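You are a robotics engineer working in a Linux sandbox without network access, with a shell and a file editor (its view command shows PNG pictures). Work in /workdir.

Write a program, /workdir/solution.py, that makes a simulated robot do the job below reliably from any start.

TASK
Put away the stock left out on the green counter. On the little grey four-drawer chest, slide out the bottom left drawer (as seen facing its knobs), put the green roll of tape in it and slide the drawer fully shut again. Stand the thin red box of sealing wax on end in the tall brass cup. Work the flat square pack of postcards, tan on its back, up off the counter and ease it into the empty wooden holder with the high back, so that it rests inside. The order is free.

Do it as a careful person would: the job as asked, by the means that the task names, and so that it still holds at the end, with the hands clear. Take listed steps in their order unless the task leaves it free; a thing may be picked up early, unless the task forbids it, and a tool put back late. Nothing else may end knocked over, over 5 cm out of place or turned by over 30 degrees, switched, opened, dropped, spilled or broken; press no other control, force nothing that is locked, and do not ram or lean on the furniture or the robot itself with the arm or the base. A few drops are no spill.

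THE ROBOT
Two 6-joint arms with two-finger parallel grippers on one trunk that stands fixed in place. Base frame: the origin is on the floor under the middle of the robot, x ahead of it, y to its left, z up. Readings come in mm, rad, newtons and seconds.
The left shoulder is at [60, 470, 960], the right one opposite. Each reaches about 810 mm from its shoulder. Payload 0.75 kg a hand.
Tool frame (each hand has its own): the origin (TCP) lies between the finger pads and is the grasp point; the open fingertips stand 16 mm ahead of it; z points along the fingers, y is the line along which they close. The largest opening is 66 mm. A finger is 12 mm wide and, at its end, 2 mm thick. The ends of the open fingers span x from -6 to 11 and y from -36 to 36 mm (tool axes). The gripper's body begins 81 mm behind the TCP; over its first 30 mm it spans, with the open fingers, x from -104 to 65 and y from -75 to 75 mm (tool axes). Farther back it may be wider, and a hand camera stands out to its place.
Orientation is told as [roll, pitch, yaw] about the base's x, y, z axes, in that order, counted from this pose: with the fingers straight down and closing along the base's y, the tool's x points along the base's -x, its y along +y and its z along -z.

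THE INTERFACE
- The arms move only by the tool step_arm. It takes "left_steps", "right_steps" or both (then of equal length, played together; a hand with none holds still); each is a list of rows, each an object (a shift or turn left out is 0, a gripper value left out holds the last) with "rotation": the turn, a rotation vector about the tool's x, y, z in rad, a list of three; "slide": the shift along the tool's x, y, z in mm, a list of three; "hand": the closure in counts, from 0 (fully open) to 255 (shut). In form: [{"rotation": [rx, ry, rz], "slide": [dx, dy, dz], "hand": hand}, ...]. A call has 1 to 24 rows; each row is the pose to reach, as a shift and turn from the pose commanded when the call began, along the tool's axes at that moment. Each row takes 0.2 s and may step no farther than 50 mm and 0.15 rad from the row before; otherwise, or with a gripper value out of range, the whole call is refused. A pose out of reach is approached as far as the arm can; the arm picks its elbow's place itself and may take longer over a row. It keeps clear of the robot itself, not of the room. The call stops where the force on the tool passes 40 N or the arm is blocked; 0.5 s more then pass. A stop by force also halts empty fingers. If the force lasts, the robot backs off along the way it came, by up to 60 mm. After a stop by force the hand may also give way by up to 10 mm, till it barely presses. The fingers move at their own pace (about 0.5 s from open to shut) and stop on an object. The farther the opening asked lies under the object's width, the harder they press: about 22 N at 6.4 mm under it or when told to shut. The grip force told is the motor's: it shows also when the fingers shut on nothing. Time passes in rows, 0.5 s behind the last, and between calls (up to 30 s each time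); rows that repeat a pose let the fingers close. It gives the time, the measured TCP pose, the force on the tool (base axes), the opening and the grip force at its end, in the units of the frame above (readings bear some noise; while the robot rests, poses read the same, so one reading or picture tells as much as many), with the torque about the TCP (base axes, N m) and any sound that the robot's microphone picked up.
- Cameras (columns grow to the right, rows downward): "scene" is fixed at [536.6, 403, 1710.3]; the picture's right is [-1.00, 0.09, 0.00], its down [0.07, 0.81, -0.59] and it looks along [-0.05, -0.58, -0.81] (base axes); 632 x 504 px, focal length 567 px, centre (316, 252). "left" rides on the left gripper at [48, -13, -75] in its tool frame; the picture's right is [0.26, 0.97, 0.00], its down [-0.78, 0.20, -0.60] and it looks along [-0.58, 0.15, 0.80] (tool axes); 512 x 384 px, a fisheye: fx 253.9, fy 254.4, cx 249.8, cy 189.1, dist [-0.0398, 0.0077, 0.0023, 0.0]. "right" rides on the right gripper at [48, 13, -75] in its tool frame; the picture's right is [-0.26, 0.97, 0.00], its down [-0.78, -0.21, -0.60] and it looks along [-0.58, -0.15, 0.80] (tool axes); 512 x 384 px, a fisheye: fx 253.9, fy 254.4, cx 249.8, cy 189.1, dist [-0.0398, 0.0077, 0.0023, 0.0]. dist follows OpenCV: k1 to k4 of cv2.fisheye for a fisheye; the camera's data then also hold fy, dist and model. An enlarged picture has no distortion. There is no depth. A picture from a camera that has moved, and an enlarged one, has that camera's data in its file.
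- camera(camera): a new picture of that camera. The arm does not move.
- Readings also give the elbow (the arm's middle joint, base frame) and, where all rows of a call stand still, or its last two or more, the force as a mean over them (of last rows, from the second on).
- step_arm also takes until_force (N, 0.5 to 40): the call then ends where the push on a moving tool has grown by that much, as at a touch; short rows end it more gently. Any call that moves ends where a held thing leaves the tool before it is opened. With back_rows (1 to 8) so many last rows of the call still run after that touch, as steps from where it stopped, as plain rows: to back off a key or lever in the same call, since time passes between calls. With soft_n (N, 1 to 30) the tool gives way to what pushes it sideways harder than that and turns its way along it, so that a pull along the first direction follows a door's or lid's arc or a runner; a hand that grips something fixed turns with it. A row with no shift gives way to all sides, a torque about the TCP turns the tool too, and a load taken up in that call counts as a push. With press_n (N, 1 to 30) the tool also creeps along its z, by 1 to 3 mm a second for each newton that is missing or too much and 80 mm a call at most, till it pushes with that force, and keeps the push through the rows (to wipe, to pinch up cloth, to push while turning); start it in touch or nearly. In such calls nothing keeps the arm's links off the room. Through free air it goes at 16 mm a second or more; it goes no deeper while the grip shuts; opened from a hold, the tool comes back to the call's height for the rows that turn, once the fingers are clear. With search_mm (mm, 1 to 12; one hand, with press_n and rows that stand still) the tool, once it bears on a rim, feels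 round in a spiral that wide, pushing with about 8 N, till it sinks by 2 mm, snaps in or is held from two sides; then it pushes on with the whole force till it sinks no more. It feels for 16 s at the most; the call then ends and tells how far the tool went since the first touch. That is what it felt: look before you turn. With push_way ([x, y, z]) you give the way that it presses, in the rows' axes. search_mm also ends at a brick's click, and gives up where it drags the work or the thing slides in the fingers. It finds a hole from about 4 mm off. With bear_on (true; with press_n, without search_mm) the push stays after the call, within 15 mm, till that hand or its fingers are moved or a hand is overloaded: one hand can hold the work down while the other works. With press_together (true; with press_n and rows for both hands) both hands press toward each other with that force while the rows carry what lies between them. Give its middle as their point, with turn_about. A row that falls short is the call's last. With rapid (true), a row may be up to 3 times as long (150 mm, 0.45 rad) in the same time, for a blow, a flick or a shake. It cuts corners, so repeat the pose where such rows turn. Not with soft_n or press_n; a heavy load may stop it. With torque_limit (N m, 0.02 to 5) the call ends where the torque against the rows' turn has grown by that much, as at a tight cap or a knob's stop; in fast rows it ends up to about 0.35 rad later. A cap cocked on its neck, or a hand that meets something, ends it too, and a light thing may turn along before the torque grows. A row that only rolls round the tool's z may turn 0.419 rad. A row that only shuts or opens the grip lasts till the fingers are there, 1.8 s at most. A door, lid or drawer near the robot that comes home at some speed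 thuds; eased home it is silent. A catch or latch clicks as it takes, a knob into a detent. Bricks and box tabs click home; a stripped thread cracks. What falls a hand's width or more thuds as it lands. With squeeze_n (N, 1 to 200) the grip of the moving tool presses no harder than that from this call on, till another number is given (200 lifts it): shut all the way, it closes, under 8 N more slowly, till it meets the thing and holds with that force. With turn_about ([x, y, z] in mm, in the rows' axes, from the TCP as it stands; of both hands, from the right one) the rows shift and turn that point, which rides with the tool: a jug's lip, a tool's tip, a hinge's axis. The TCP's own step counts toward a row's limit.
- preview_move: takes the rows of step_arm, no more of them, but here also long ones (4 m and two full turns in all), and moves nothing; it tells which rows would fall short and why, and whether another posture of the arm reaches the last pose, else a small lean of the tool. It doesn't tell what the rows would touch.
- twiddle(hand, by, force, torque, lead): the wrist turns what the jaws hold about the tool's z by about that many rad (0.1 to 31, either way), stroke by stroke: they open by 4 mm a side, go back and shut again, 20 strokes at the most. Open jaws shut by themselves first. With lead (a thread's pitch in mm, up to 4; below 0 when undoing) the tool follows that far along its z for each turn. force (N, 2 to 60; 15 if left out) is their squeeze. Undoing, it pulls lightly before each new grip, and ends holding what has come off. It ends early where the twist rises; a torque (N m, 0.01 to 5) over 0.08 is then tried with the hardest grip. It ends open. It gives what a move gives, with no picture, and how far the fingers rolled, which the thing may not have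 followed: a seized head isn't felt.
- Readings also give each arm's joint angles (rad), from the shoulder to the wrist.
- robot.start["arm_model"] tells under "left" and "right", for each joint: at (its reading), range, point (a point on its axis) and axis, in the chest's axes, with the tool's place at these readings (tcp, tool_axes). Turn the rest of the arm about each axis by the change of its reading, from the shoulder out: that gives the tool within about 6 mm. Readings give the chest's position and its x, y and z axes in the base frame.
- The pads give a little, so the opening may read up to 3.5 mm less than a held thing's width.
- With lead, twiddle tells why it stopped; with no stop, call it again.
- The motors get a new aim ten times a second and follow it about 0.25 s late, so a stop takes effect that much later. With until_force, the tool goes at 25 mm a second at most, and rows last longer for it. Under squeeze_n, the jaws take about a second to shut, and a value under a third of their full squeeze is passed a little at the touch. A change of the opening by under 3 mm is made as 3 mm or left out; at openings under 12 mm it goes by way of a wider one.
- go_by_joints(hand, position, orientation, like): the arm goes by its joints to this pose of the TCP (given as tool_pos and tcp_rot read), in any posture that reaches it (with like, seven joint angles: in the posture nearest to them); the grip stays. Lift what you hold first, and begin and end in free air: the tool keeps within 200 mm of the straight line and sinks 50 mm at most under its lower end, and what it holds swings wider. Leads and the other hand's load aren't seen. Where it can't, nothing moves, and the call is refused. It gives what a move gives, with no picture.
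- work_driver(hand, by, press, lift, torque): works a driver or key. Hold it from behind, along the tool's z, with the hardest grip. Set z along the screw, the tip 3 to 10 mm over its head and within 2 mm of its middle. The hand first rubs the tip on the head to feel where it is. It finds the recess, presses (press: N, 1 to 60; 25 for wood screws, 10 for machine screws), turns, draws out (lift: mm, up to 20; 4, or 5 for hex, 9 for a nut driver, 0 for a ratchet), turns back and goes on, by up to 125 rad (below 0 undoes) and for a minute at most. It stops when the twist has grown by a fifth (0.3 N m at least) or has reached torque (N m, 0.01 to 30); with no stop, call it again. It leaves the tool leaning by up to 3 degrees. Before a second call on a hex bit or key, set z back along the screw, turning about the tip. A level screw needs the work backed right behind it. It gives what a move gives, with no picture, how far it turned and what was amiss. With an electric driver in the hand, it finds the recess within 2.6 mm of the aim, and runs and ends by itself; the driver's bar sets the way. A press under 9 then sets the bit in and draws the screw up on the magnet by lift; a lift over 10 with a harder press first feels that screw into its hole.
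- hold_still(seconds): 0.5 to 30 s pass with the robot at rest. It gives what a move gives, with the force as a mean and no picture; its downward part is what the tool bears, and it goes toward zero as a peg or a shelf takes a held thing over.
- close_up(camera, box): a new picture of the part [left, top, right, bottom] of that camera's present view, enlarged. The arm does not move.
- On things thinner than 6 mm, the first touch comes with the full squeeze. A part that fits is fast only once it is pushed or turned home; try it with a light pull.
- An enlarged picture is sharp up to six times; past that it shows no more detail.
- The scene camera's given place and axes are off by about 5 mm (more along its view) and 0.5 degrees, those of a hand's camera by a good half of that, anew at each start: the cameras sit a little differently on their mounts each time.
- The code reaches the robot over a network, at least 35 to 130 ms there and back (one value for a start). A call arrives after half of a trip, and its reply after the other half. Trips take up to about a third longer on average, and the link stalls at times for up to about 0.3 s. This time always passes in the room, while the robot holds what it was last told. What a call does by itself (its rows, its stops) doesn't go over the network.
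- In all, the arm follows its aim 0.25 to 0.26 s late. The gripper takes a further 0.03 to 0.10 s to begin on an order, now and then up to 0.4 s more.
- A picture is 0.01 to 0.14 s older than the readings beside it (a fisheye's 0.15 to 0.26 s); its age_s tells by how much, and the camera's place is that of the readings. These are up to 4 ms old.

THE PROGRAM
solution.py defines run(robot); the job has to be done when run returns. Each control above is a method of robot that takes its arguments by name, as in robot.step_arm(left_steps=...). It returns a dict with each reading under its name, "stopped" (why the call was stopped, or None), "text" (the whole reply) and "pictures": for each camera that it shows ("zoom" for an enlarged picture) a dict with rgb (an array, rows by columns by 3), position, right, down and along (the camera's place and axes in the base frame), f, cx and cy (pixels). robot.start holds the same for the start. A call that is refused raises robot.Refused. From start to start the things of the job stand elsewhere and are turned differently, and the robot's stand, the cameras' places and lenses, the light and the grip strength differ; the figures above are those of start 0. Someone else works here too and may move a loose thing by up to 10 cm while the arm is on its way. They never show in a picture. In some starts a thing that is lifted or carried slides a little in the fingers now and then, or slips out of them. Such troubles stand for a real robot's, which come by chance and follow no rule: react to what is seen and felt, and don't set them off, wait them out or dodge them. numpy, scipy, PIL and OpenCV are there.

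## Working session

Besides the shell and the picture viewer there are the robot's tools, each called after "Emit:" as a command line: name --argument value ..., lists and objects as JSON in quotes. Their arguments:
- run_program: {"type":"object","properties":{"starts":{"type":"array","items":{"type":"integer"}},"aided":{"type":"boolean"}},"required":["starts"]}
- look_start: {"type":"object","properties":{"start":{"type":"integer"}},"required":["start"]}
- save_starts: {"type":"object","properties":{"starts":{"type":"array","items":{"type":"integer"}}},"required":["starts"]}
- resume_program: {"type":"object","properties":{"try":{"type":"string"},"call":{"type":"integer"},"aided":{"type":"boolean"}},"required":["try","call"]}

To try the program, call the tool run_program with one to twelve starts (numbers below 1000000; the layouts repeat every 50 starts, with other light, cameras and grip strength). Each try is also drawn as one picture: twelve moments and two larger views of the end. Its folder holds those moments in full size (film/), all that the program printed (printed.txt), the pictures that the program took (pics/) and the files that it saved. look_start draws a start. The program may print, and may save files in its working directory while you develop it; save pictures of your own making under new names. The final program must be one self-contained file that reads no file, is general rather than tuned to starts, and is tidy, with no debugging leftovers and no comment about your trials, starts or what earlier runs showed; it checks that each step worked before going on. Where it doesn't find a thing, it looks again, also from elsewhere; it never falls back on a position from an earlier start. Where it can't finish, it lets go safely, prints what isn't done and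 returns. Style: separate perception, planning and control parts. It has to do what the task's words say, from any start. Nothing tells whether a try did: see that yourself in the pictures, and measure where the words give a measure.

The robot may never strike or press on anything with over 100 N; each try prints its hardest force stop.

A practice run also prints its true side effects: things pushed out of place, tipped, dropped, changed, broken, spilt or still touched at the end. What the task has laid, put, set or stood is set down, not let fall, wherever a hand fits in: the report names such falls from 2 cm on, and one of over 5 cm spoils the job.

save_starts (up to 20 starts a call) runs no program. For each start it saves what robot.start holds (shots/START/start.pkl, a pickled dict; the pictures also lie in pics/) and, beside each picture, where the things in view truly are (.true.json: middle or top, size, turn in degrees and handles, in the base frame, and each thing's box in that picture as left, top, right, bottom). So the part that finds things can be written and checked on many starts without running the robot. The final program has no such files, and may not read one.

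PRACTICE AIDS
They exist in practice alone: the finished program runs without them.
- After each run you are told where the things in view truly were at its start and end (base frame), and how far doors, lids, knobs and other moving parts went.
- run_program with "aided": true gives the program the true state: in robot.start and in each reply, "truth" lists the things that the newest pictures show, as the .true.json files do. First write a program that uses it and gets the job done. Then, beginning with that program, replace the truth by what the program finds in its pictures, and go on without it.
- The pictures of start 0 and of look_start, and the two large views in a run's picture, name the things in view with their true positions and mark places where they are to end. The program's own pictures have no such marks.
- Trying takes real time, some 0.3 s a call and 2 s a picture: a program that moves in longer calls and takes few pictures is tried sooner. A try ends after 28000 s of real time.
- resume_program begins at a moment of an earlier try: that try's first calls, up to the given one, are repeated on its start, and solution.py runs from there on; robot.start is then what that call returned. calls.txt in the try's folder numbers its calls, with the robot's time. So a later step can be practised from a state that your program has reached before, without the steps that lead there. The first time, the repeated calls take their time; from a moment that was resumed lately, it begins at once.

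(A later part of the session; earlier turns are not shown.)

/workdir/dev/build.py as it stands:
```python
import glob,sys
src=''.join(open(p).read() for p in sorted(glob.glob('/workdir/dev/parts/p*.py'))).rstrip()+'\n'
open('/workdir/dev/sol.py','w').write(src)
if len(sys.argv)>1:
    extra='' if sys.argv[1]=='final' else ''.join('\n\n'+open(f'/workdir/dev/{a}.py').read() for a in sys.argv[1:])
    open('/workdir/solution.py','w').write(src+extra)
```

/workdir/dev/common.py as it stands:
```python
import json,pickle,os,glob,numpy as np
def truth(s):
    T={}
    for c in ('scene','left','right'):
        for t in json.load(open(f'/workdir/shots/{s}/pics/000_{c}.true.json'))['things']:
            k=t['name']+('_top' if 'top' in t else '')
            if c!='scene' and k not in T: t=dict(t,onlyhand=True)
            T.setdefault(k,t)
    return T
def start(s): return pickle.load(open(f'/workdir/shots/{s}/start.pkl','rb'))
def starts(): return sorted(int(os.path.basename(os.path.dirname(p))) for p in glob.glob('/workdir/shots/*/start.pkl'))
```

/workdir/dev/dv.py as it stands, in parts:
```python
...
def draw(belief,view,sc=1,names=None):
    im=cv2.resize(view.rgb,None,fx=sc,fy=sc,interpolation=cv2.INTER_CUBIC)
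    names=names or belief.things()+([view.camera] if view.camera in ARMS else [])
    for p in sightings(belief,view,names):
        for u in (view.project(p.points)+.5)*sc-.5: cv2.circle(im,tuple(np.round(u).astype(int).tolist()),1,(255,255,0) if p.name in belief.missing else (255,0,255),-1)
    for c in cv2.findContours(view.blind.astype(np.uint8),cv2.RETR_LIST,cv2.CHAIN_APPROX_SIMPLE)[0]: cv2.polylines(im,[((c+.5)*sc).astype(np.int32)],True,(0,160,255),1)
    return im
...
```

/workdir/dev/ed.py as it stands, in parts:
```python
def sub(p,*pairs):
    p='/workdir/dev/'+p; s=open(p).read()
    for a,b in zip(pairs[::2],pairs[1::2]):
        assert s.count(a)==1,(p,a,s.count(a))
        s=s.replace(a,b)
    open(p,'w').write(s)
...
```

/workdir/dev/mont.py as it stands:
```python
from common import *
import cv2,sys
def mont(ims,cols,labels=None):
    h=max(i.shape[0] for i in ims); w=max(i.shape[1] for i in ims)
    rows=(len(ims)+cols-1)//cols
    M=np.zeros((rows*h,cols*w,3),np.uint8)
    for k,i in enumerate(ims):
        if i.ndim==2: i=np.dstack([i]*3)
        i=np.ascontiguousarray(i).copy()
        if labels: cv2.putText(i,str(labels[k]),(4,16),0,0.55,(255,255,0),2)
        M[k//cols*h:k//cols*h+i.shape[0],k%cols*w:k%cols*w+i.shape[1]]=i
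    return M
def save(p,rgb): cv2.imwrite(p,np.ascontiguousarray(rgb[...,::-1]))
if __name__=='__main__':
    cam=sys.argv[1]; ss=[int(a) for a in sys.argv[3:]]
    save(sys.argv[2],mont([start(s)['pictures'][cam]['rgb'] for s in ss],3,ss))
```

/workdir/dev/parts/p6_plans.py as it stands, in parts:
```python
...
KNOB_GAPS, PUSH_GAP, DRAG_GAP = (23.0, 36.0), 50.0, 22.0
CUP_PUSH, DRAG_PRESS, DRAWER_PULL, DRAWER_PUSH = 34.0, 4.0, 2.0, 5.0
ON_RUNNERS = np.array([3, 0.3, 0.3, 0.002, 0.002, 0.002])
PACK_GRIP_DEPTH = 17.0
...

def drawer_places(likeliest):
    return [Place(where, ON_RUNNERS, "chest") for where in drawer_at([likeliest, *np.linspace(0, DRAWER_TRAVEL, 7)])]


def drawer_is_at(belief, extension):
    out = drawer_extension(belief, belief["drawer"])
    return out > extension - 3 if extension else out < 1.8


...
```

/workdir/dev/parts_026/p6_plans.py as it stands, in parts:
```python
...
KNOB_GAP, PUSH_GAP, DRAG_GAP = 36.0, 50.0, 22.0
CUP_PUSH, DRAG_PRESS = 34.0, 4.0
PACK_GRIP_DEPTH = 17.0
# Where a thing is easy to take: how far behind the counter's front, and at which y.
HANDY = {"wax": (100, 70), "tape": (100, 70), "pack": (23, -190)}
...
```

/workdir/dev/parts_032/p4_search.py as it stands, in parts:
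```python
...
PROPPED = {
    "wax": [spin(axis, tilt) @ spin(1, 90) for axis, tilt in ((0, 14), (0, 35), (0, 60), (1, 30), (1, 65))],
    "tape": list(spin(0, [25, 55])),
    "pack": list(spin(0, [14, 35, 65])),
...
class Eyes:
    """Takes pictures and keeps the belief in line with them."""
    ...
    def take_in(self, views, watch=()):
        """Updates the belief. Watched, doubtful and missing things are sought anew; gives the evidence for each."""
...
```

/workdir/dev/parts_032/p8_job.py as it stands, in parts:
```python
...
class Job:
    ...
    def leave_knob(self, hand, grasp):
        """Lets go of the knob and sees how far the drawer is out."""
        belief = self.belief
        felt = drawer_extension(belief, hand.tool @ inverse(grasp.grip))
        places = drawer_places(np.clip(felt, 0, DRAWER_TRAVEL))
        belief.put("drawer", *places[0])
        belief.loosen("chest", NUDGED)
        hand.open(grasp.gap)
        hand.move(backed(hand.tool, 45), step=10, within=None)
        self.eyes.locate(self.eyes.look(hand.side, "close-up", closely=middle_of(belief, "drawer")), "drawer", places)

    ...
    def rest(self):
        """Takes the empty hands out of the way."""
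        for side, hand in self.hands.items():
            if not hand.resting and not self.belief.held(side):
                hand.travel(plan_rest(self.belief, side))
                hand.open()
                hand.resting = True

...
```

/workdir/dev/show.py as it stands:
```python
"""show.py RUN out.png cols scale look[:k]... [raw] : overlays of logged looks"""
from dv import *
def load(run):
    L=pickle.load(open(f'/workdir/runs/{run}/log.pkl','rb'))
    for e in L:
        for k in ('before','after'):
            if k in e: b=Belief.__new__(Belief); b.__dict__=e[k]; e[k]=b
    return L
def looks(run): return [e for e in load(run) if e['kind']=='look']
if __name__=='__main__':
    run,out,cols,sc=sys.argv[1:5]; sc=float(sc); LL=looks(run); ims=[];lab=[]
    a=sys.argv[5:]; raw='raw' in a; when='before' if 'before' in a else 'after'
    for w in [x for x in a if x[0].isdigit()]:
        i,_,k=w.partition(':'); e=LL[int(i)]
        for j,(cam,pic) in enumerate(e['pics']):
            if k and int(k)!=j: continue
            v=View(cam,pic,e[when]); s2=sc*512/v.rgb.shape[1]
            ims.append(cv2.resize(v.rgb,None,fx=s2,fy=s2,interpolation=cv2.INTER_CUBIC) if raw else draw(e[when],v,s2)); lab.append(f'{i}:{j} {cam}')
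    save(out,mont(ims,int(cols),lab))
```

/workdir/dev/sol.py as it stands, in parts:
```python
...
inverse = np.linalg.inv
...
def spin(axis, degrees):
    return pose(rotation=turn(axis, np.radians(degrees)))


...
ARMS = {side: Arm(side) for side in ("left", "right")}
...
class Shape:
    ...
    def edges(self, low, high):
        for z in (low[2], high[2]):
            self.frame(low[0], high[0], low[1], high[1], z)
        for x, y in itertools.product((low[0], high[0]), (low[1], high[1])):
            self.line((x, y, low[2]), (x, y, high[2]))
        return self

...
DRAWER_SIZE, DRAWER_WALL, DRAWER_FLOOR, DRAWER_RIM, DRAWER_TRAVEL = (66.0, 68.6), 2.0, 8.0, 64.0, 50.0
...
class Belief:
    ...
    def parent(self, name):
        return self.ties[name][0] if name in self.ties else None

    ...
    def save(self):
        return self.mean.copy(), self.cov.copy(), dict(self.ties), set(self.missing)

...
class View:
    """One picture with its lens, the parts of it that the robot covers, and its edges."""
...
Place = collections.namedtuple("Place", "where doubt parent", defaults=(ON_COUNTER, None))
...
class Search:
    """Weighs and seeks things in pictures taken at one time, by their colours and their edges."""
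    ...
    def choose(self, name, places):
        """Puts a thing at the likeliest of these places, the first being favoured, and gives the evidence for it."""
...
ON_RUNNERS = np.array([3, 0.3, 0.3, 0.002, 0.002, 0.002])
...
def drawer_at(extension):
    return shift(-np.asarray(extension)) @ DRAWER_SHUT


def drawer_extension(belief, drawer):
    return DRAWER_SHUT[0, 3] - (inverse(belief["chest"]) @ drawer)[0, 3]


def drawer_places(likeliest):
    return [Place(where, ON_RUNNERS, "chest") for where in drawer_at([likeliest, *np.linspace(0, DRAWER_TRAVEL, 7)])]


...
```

View /tmp/a.png

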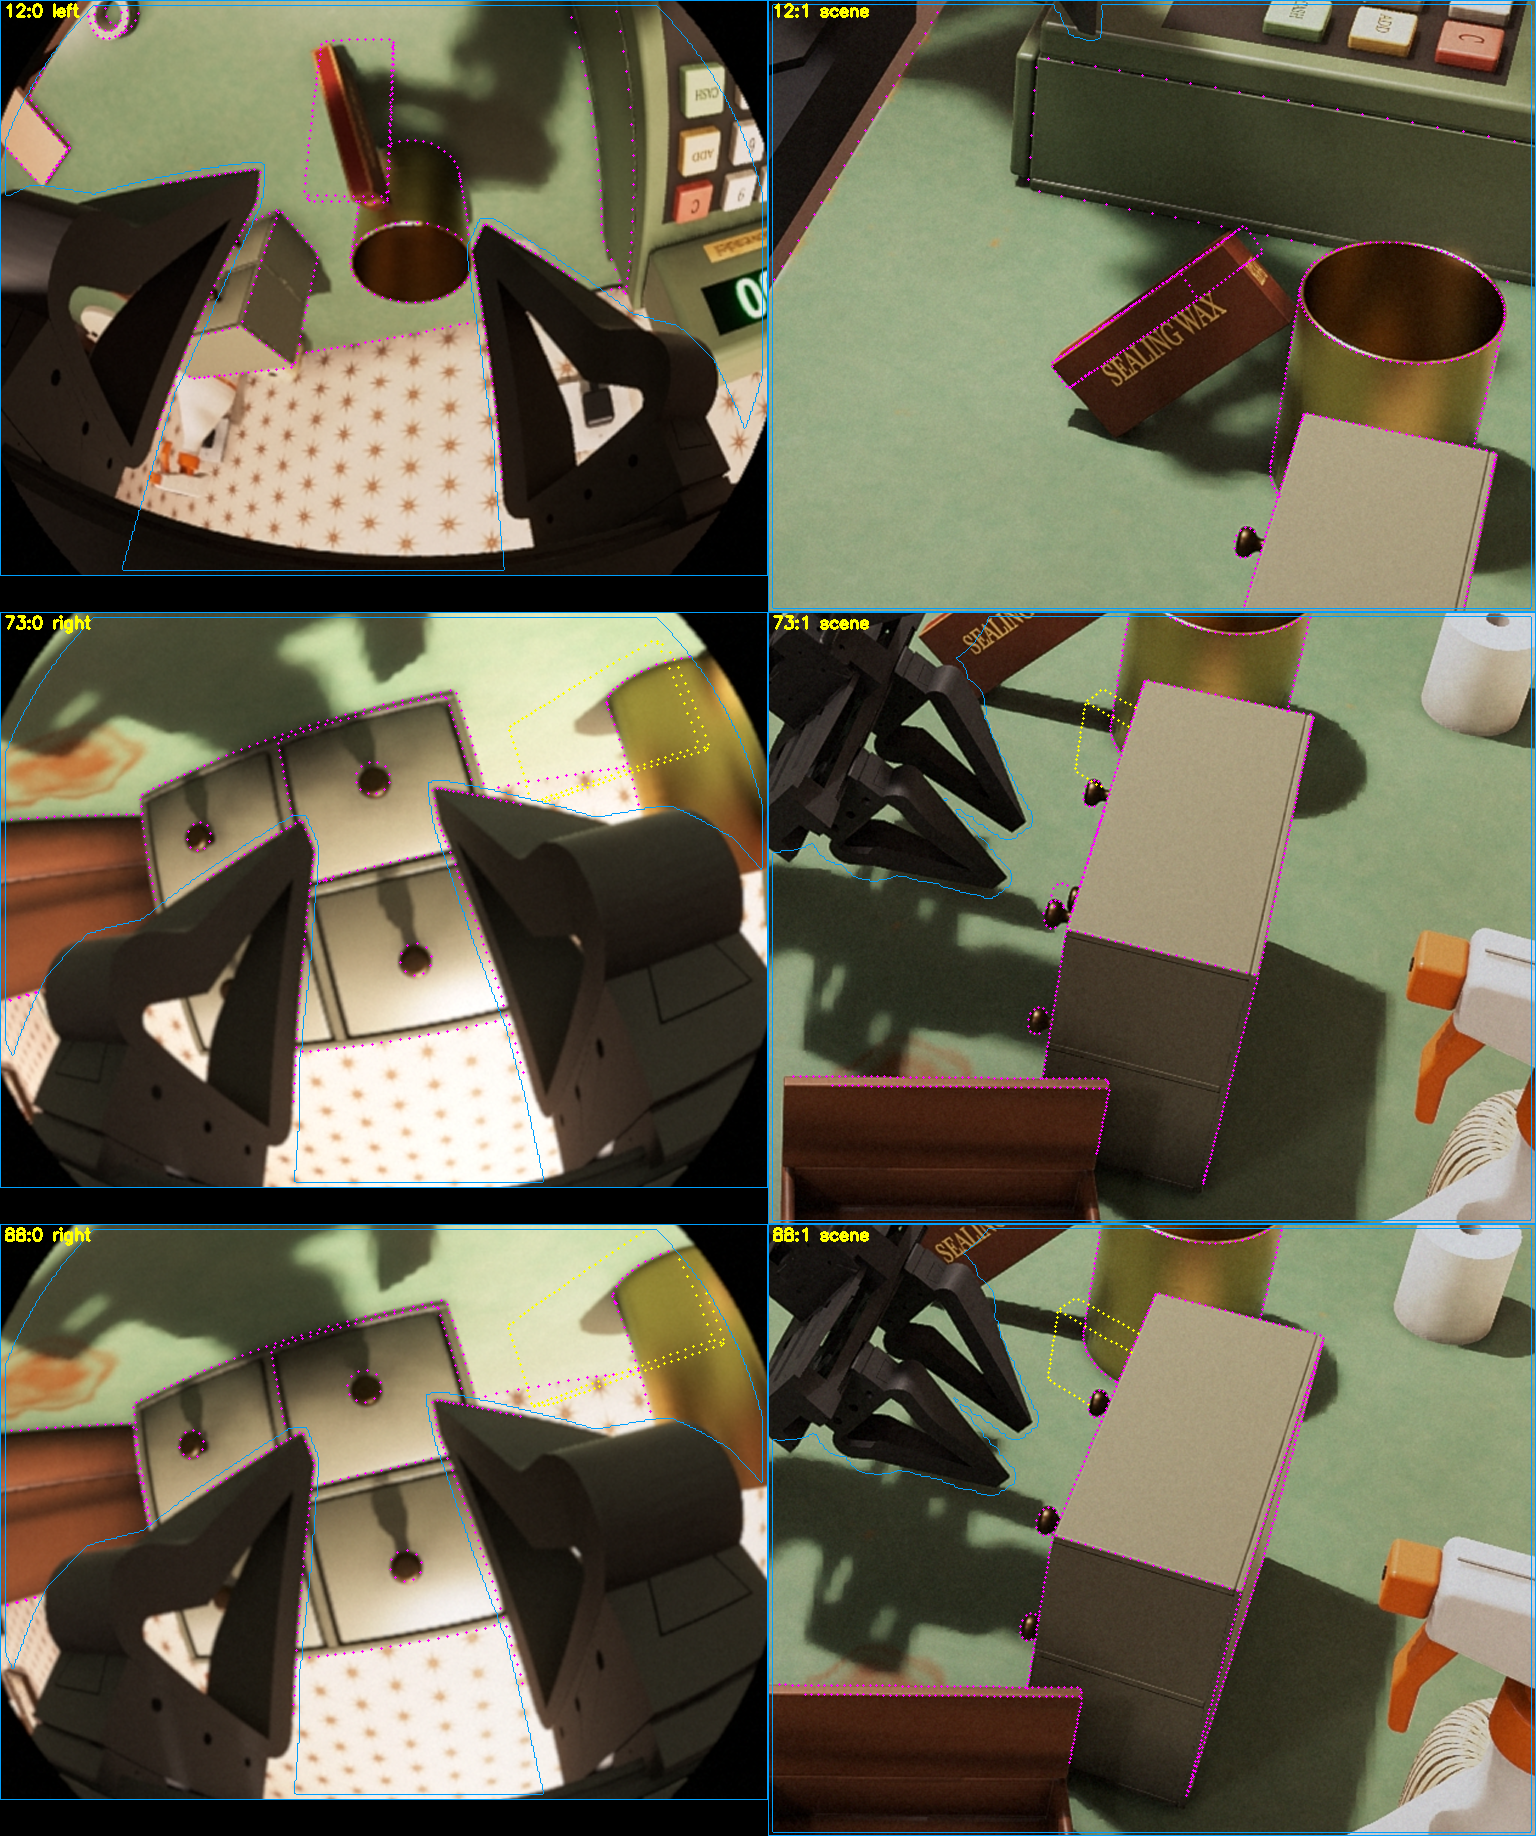

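```bash
cd /workdir/dev; python3 build.py; cat > /tmp/r4.py <<'E'
from dv import *
from show import *
import glob,copy,time
EX=[0,2,4,7,10,15]
for run in sorted(glob.glob('/workdir/runs/'+sys.argv[1]+'_*')):
    run=run.split('/')[-1]
    for e in looks(run):
        b=e['before']
        if e['fn']=='locate' and e['args'][0][0]=='drawer' and b.parent('tape')!='right' and drawer_extension(b,b['drawer'])<10:
            out=[]
            for x in EX:
                b=copy.deepcopy(e['before']); vs=[View(c,p,b) for c,p in e['pics']]
                ev=Search(b,vs).choose('drawer',[Place(drawer_at(x),ON_RUNNERS*[.1,1,1,1,1,1],'chest')])
                out.append(f"{ev:5.2f}")
            a=e['after']; t=e['truth'].get('third small drawer',{})
            print(run,e['i'],*out,'| got %.1f'%drawer_extension(a,a['drawer']),flush=True)
E
(./py /tmp/r4.py '02[89]' > /tmp/p1.txt & ./py /tmp/r4.py '03[0-2]' > /tmp/p2.txt; wait); cat /tmp/p1.txt /tmp/p2.txt
```

```text
028_start304 52  0.32  0.45  0.23  0.15  0.10  0.05 | got -0.7
028_start314 52  0.33  0.33  0.13 -0.04 -0.04 -0.10 | got 1.3
028_start317 52  0.35  0.38  0.40  0.19  0.06  0.13 | got -0.3
028_start318 68  0.21  0.38  0.30  0.10  0.04 -0.02 | got 0.1
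028_start323 53  0.27  0.39  0.28  0.22  0.07  0.02 | got 0.3
028_start326 52  0.21  0.30  0.10  0.17 -0.04 -0.08 | got -0.3
028_start329 52  0.33  0.46  0.39  0.24  0.05  0.11 | got -0.2
028_start335 60  0.26  0.29  0.22  0.15 -0.06  0.01 | got 0.7
029_start1102 52  0.28  0.41  0.28  0.20  0.05  0.02 | got -0.2
029_start1105 121  0.16  0.15  0.17  0.12 -0.09 -0.02 | got 1.8
029_start1105 167  0.29  0.19  0.07 -0.05 -0.02 -0.06 | got -0.4
029_start1109 52  0.38  0.36  0.23  0.04 -0.04  0.02 | got -0.4
029_start1110 52  0.13  0.38  0.36  0.09  0.12  0.02 | got -0.1
029_start1113 62  0.39  0.40  0.23  0.20  0.07  0.08 | got -0.5
029_start1116 55  0.25  0.37  0.36 -0.06  0.18 -0.03 | got 1.2
029_start1117 54  0.29  0.40  0.17  0.08  0.12  0.06 | got -0.4
029_start1118 60  0.37  0.39  0.20  0.04  0.04 -0.01 | got 1.1
029_start1121 53  0.30  0.54  0.32  0.26  0.05  0.08 | got -1.0
029_start1127 52  0.27  0.32  0.12  0.11 -0.10 -0.08 | got -0.5
030_start355 74  0.30  0.36  0.13  0.27  0.02  0.06 | got -0.4
030_start373 74  0.37  0.38  0.26  0.20  0.09  0.08 | got -0.5
030_start394 72  0.35  0.46  0.24  0.19  0.07  0.01 | got -0.9
031_start366 75  0.29  0.36  0.16  0.16  0.06 -0.13 | got -0.3
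031_start368 66  0.36  0.44  0.16  0.03  0.10 -0.04 | got -0.3
031_start392 99  0.22  0.21  0.14  0.14  0.08 -0.12 | got -0.9
031_start416 91  0.27  0.33  0.14  0.05  0.12 -0.12 | got -2.8
031_start416 96  0.08  0.33  0.18  0.03  0.00 -0.02 | got -2.6
031_start416 101  0.12  0.36  0.26  0.01 -0.01 -0.01 | got 0.8
032_start401 73  0.10  0.23  0.16  0.26  0.04  0.06 | got 7.0
032_start401 78  0.12  0.22  0.22  0.23  0.09  0.10 | got 7.8
032_start401 83  0.16  0.27  0.18  0.26  0.14  0.08 | got 6.3
032_start401 88  0.09  0.24  0.24  0.23  0.09  0.12 | got 7.1
032_start401 132  0.11  0.23  0.22  0.23  0.06  0.16 | got 6.9
032_start401 137  0.12  0.23  0.23  0.24  0.09  0.17 | got 6.9
032_start401 142  0.11  0.24  0.23  0.25  0.07  0.18 | got 6.9
032_start401 147  0.13  0.22  0.16  0.23  0.03  0.12 | got 7.2
032_start408 58  0.27  0.35  0.17  0.10  0.11  0.03 | got 0.8
032_start419 71  0.32  0.33  0.22  0.09  0.04  0.07 | got -0.0
032_start424 71  0.28  0.41  0.23  0.21  0.19  0.11 | got 1.2
032_start432 72  0.37  0.45  0.19  0.18  0.06  0.10 | got -0.3
032_start439 74  0.36  0.39  0.17  0.23  0.10  0.07 | got 0.6
```

```bash
cd /workdir/dev; cat > /tmp/r4.py <<'E'
from dv import *
from show import *
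import glob,copy,time
for run in sorted(glob.glob('/workdir/runs/'+sys.argv[1]+'_*')):
    run=run.split('/')[-1]
    for e in looks(run):
        b=e['before']
        if e['fn']=='locate' and e['args'][0][0]=='drawer' and b.parent('tape')!='right' and drawer_extension(b,b['drawer'])<10:
            out=[]
            for x,sg in ((1,1),(1.5,1),(1,.5),(1.5,.5)):
                b=copy.deepcopy(e['before']); vs=[View(c,p,b) for c,p in e['pics']]
                ev=Search(b,vs).choose('drawer',[Place(drawer_at(x),ON_RUNNERS*[sg,1,1,1,1,1],'chest')]+drawer_places(0)[2:])
                out.append(f"{drawer_extension(b,b['drawer']):5.1f} ({ev:4.2f})")
            print(run,e['i'],*out,flush=True)
E
(./py /tmp/r4.py '02[89]' > /tmp/p1.txt & ./py /tmp/r4.py '03[0-2]' > /tmp/p2.txt; wait); cat /tmp/p1.txt /tmp/p2.txt
```

```text
028_start304 52   0.4 (0.47)   0.4 (0.47)   0.5 (0.47)   0.5 (0.47)
028_start314 52   1.3 (0.32)   1.4 (0.32)   1.3 (0.32)   1.4 (0.32)
028_start317 52   0.5 (0.40)   0.4 (0.40)   0.6 (0.41)   0.5 (0.40)
028_start318 68   0.1 (0.21)   0.1 (0.21)   0.2 (0.21)   0.2 (0.21)
028_start323 53   0.8 (0.38)   0.8 (0.38)   0.8 (0.38)   0.8 (0.38)
028_start326 52   1.0 (0.28)   1.0 (0.28)   1.0 (0.28)   1.1 (0.28)
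028_start329 52   0.7 (0.44)   0.7 (0.44)   0.7 (0.44)   0.8 (0.44)
028_start335 60   0.7 (0.29)   0.7 (0.29)   0.9 (0.28)   1.0 (0.28)
029_start1102 52   0.3 (0.48)   0.3 (0.48)   0.3 (0.48)   0.6 (0.47)
029_start1105 121   1.8 (0.16)   1.8 (0.16)   0.9 (0.18)   1.8 (0.15)
029_start1105 167  -0.3 (0.29)  -0.3 (0.29)  -0.2 (0.29)  -0.2 (0.29)
029_start1109 52   0.8 (0.34)   0.8 (0.34)   0.8 (0.34)   0.9 (0.34)
029_start1110 52   1.4 (0.38)   1.4 (0.38)   1.4 (0.38)   1.4 (0.38)
029_start1113 62   0.5 (0.48)   0.5 (0.48)   0.5 (0.47)   0.5 (0.47)
029_start1116 55   1.2 (0.37)   1.2 (0.38)   1.1 (0.37)   1.2 (0.37)
029_start1117 54   0.2 (0.48)   0.2 (0.48)   0.2 (0.48)   0.3 (0.48)
029_start1118 60   1.2 (0.40)   1.2 (0.40)   1.1 (0.40)   1.2 (0.40)
029_start1121 53   1.0 (0.53)   1.0 (0.54)   1.0 (0.53)   1.0 (0.54)
029_start1127 52   0.6 (0.32)   0.6 (0.32)   0.6 (0.32)   0.7 (0.32)
030_start355 74   0.5 (0.40)   0.5 (0.40)   0.5 (0.40)   0.6 (0.40)
030_start373 74   0.5 (0.40)   0.5 (0.40)   0.5 (0.40)   0.5 (0.40)
030_start394 72   0.5 (0.46)   0.5 (0.46)   0.5 (0.46)   0.6 (0.47)
031_start366 75  -0.3 (0.29)  -0.3 (0.29)  -0.2 (0.29)  -0.2 (0.29)
031_start368 66  -0.3 (0.37)   0.9 (0.44)  -0.2 (0.36)   0.9 (0.43)
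031_start392 99  -0.9 (0.23)   1.2 (0.21)  -0.7 (0.23)   1.3 (0.21)
031_start416 91  -2.8 (0.27)   0.9 (0.34)  -0.4 (0.08)   0.9 (0.34)
031_start416 96  -2.6 (0.31)   0.7 (0.37)  -2.0 (0.31)   0.8 (0.37)
031_start416 101   0.6 (0.37)   0.6 (0.37)   0.6 (0.37)   0.7 (0.37)
032_start401 73   7.0 (0.18)   7.0 (0.18)   7.0 (0.18)   7.0 (0.18)
032_start401 78   2.4 (0.22)   2.4 (0.22)   2.2 (0.22)   2.3 (0.22)
032_start401 83   1.3 (0.26)   1.3 (0.26)   1.3 (0.26)   1.3 (0.25)
032_start401 88   2.1 (0.24)   2.1 (0.24)   2.0 (0.24)   2.0 (0.24)
032_start401 132   1.9 (0.23)   1.9 (0.23)   1.8 (0.23)   1.9 (0.23)
032_start401 137   2.0 (0.23)   2.0 (0.23)   1.8 (0.23)   1.9 (0.23)
032_start401 142   1.9 (0.24)   1.9 (0.24)   1.8 (0.24)   1.9 (0.24)
032_start401 147   2.2 (0.22)   2.2 (0.22)   2.0 (0.22)   2.1 (0.22)
032_start408 58   0.8 (0.35)   0.9 (0.35)   0.9 (0.35)   0.9 (0.35)
032_start419 71   0.6 (0.33)   0.7 (0.32)   0.7 (0.32)   0.7 (0.32)
032_start424 71   1.4 (0.41)   1.4 (0.41)   1.4 (0.41)   1.4 (0.41)
032_start432 72   0.8 (0.44)   0.8 (0.44)   0.8 (0.44)   0.8 (0.43)
032_start439 74   0.7 (0.38)   0.7 (0.39)   0.7 (0.38)   0.8 (0.38)
```

```bash
cd /workdir/dev; cat > /tmp/e.py <<'E'
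from ed import *
sub('parts/p6_plans.py','''    return out > extension - 3 if extension else out < 1.8
''','''    return out > extension - DRAWER_TOLERANCE if extension else out < DRAWER_TOLERANCE
''',
'''CUP_PUSH, DRAG_PRESS, DRAWER_PULL, DRAWER_PUSH = 34.0, 4.0, 2.0, 5.0
''','''CUP_PUSH, DRAG_PRESS = 34.0, 4.0
DRAWER_PULL, DRAWER_PUSH, DRAWER_TOLERANCE = 2.0, 5.0, 3.0
''',
'''def drawer_places(likeliest):
    return [Place(where, ON_RUNNERS, "chest") for where in drawer_at([likeliest, *np.linspace(0, DRAWER_TRAVEL, 7)])]
''','''def drawer_places(likeliest):
    """Where the drawer may be, the likeliest first; none is quite flush, where the chest would hide its edges."""
    extensions = np.clip([likeliest, *np.linspace(0, DRAWER_TRAVEL, 7)], 1.5, DRAWER_TRAVEL)
    return [Place(where, ON_RUNNERS, "chest") for where in drawer_at(extensions)]
''')
sub('parts/p8_job.py','''        felt = drawer_extension(belief, hand.tool @ inverse(grasp.grip))
        places = drawer_places(np.clip(felt, 0, DRAWER_TRAVEL))
''','''        places = drawer_places(drawer_extension(belief, hand.tool @ inverse(grasp.grip)))
''')
sub('parts/p4_search.py','''    "wax": [spin(axis, tilt) @ spin(1, 90) for axis, tilt in ((0, 14), (0, 35), (0, 60), (1, 30), (1, 65))],
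''','''    "wax": [*spin(0, [14, 35, 60]) @ spin(1, 90), *spin(1, [120, 155]), *spin(0, [22, 45])],
''')
E
./py /tmp/e.py; python3 build.py; cat > /tmp/r5.py <<'E'
from dv import *
from show import *
import copy
LL=looks('032_start401'); ims=[]
for i in (11,12):
    e=LL[i]; b=copy.deepcopy(e['before']); ey=Eyes(None,b); ey.tumbled=set(e['tumbled']); vs=[View(c,p,b) for c,p in e['pics']]
    t=time.time(); print(i,ey.take_in(vs,['wax']),b.missing,b['wax'][:3,3],b['wax'][2,:3],time.time()-t)
    ims+=[draw(b,v,512/v.rgb.shape[1]) for v in vs[:2]]
save('/tmp/a.png',mont(ims,2,list('abcd')))
import pl
for f in (plan_wax_grasp,plan_wax_lift):
    try:
        for s in ARMS: pl.rest(b,s)
        f(b)
    except Setback as x: print(x)
print(pl.REP)
E
./py /tmp/r5.py
```

```text
11 {'wax': 1.1505889349218252} set() [441.31 144.2  916.95] [0.13 0.76 0.63] 24.153913021087646
12 {'wax': 0.7737028689357938} set() [440.94 144.91 915.86] [0.1  0.76 0.64] 11.851920366287231
['stand:115 [left,180,44,19,30,6,1,0,0,0]', 'lift:116 [left,0,80,54,26]']
```

View /tmp/a.png

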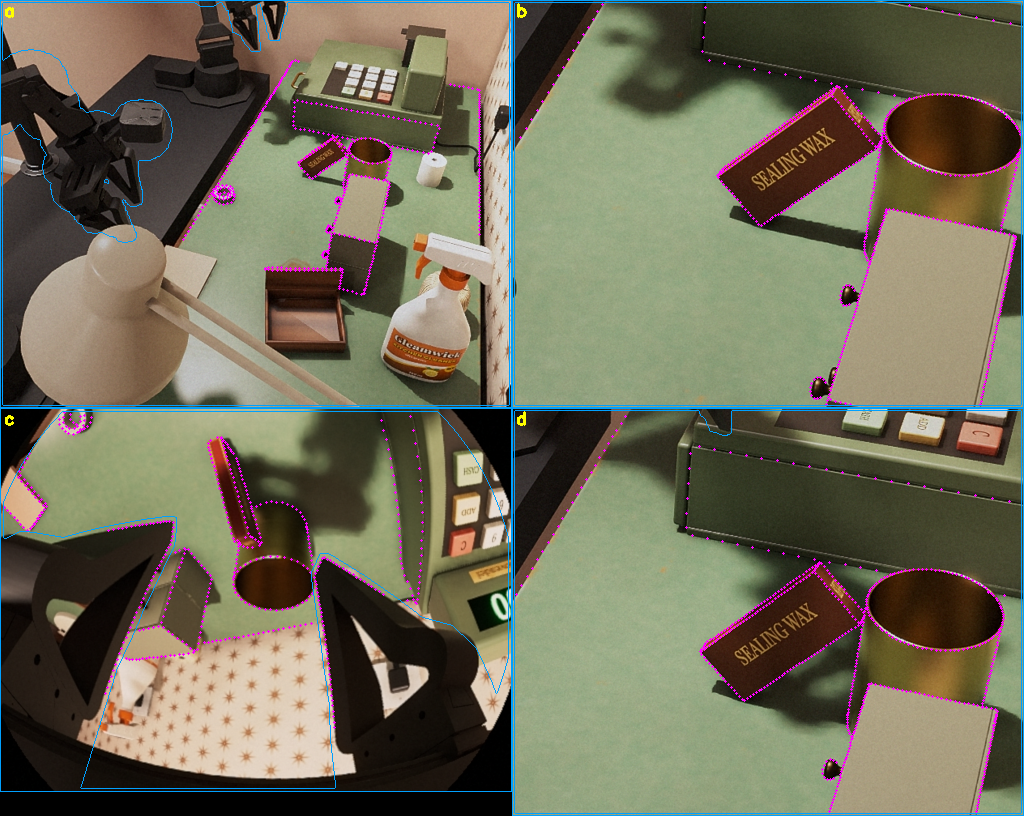

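```bash
cd /workdir/dev; ls; ls parts; wc -l parts/*.py
```

```text
__pycache__
build.py
bump.py
cache
cam.py
ck.py
common.py
drop.py
dv.py
ed.py
exp1.py
exp2.py
exp3.py
exp4.py
ff.py
fl.py
good_011.py
harness.py
main.py
mf.py
mont.py
parts
parts_022
parts_026
parts_029
parts_032
pl.py
py
rk.py
rp.py
rq.py
show.py
sm.py
sol.py
st.py
tl.py
trk.py
p1_geometry.py
p2_models.py
p3_perception.py
p4_search.py
p5_planning.py
p6_plans.py
p7_control.py
p8_job.py
   115 parts/p1_geometry.py
   321 parts/p2_models.py
   394 parts/p3_perception.py
   324 parts/p4_search.py
   166 parts/p5_planning.py
   447 parts/p6_plans.py
   141 parts/p7_control.py
   369 parts/p8_job.py
  2277 total
```

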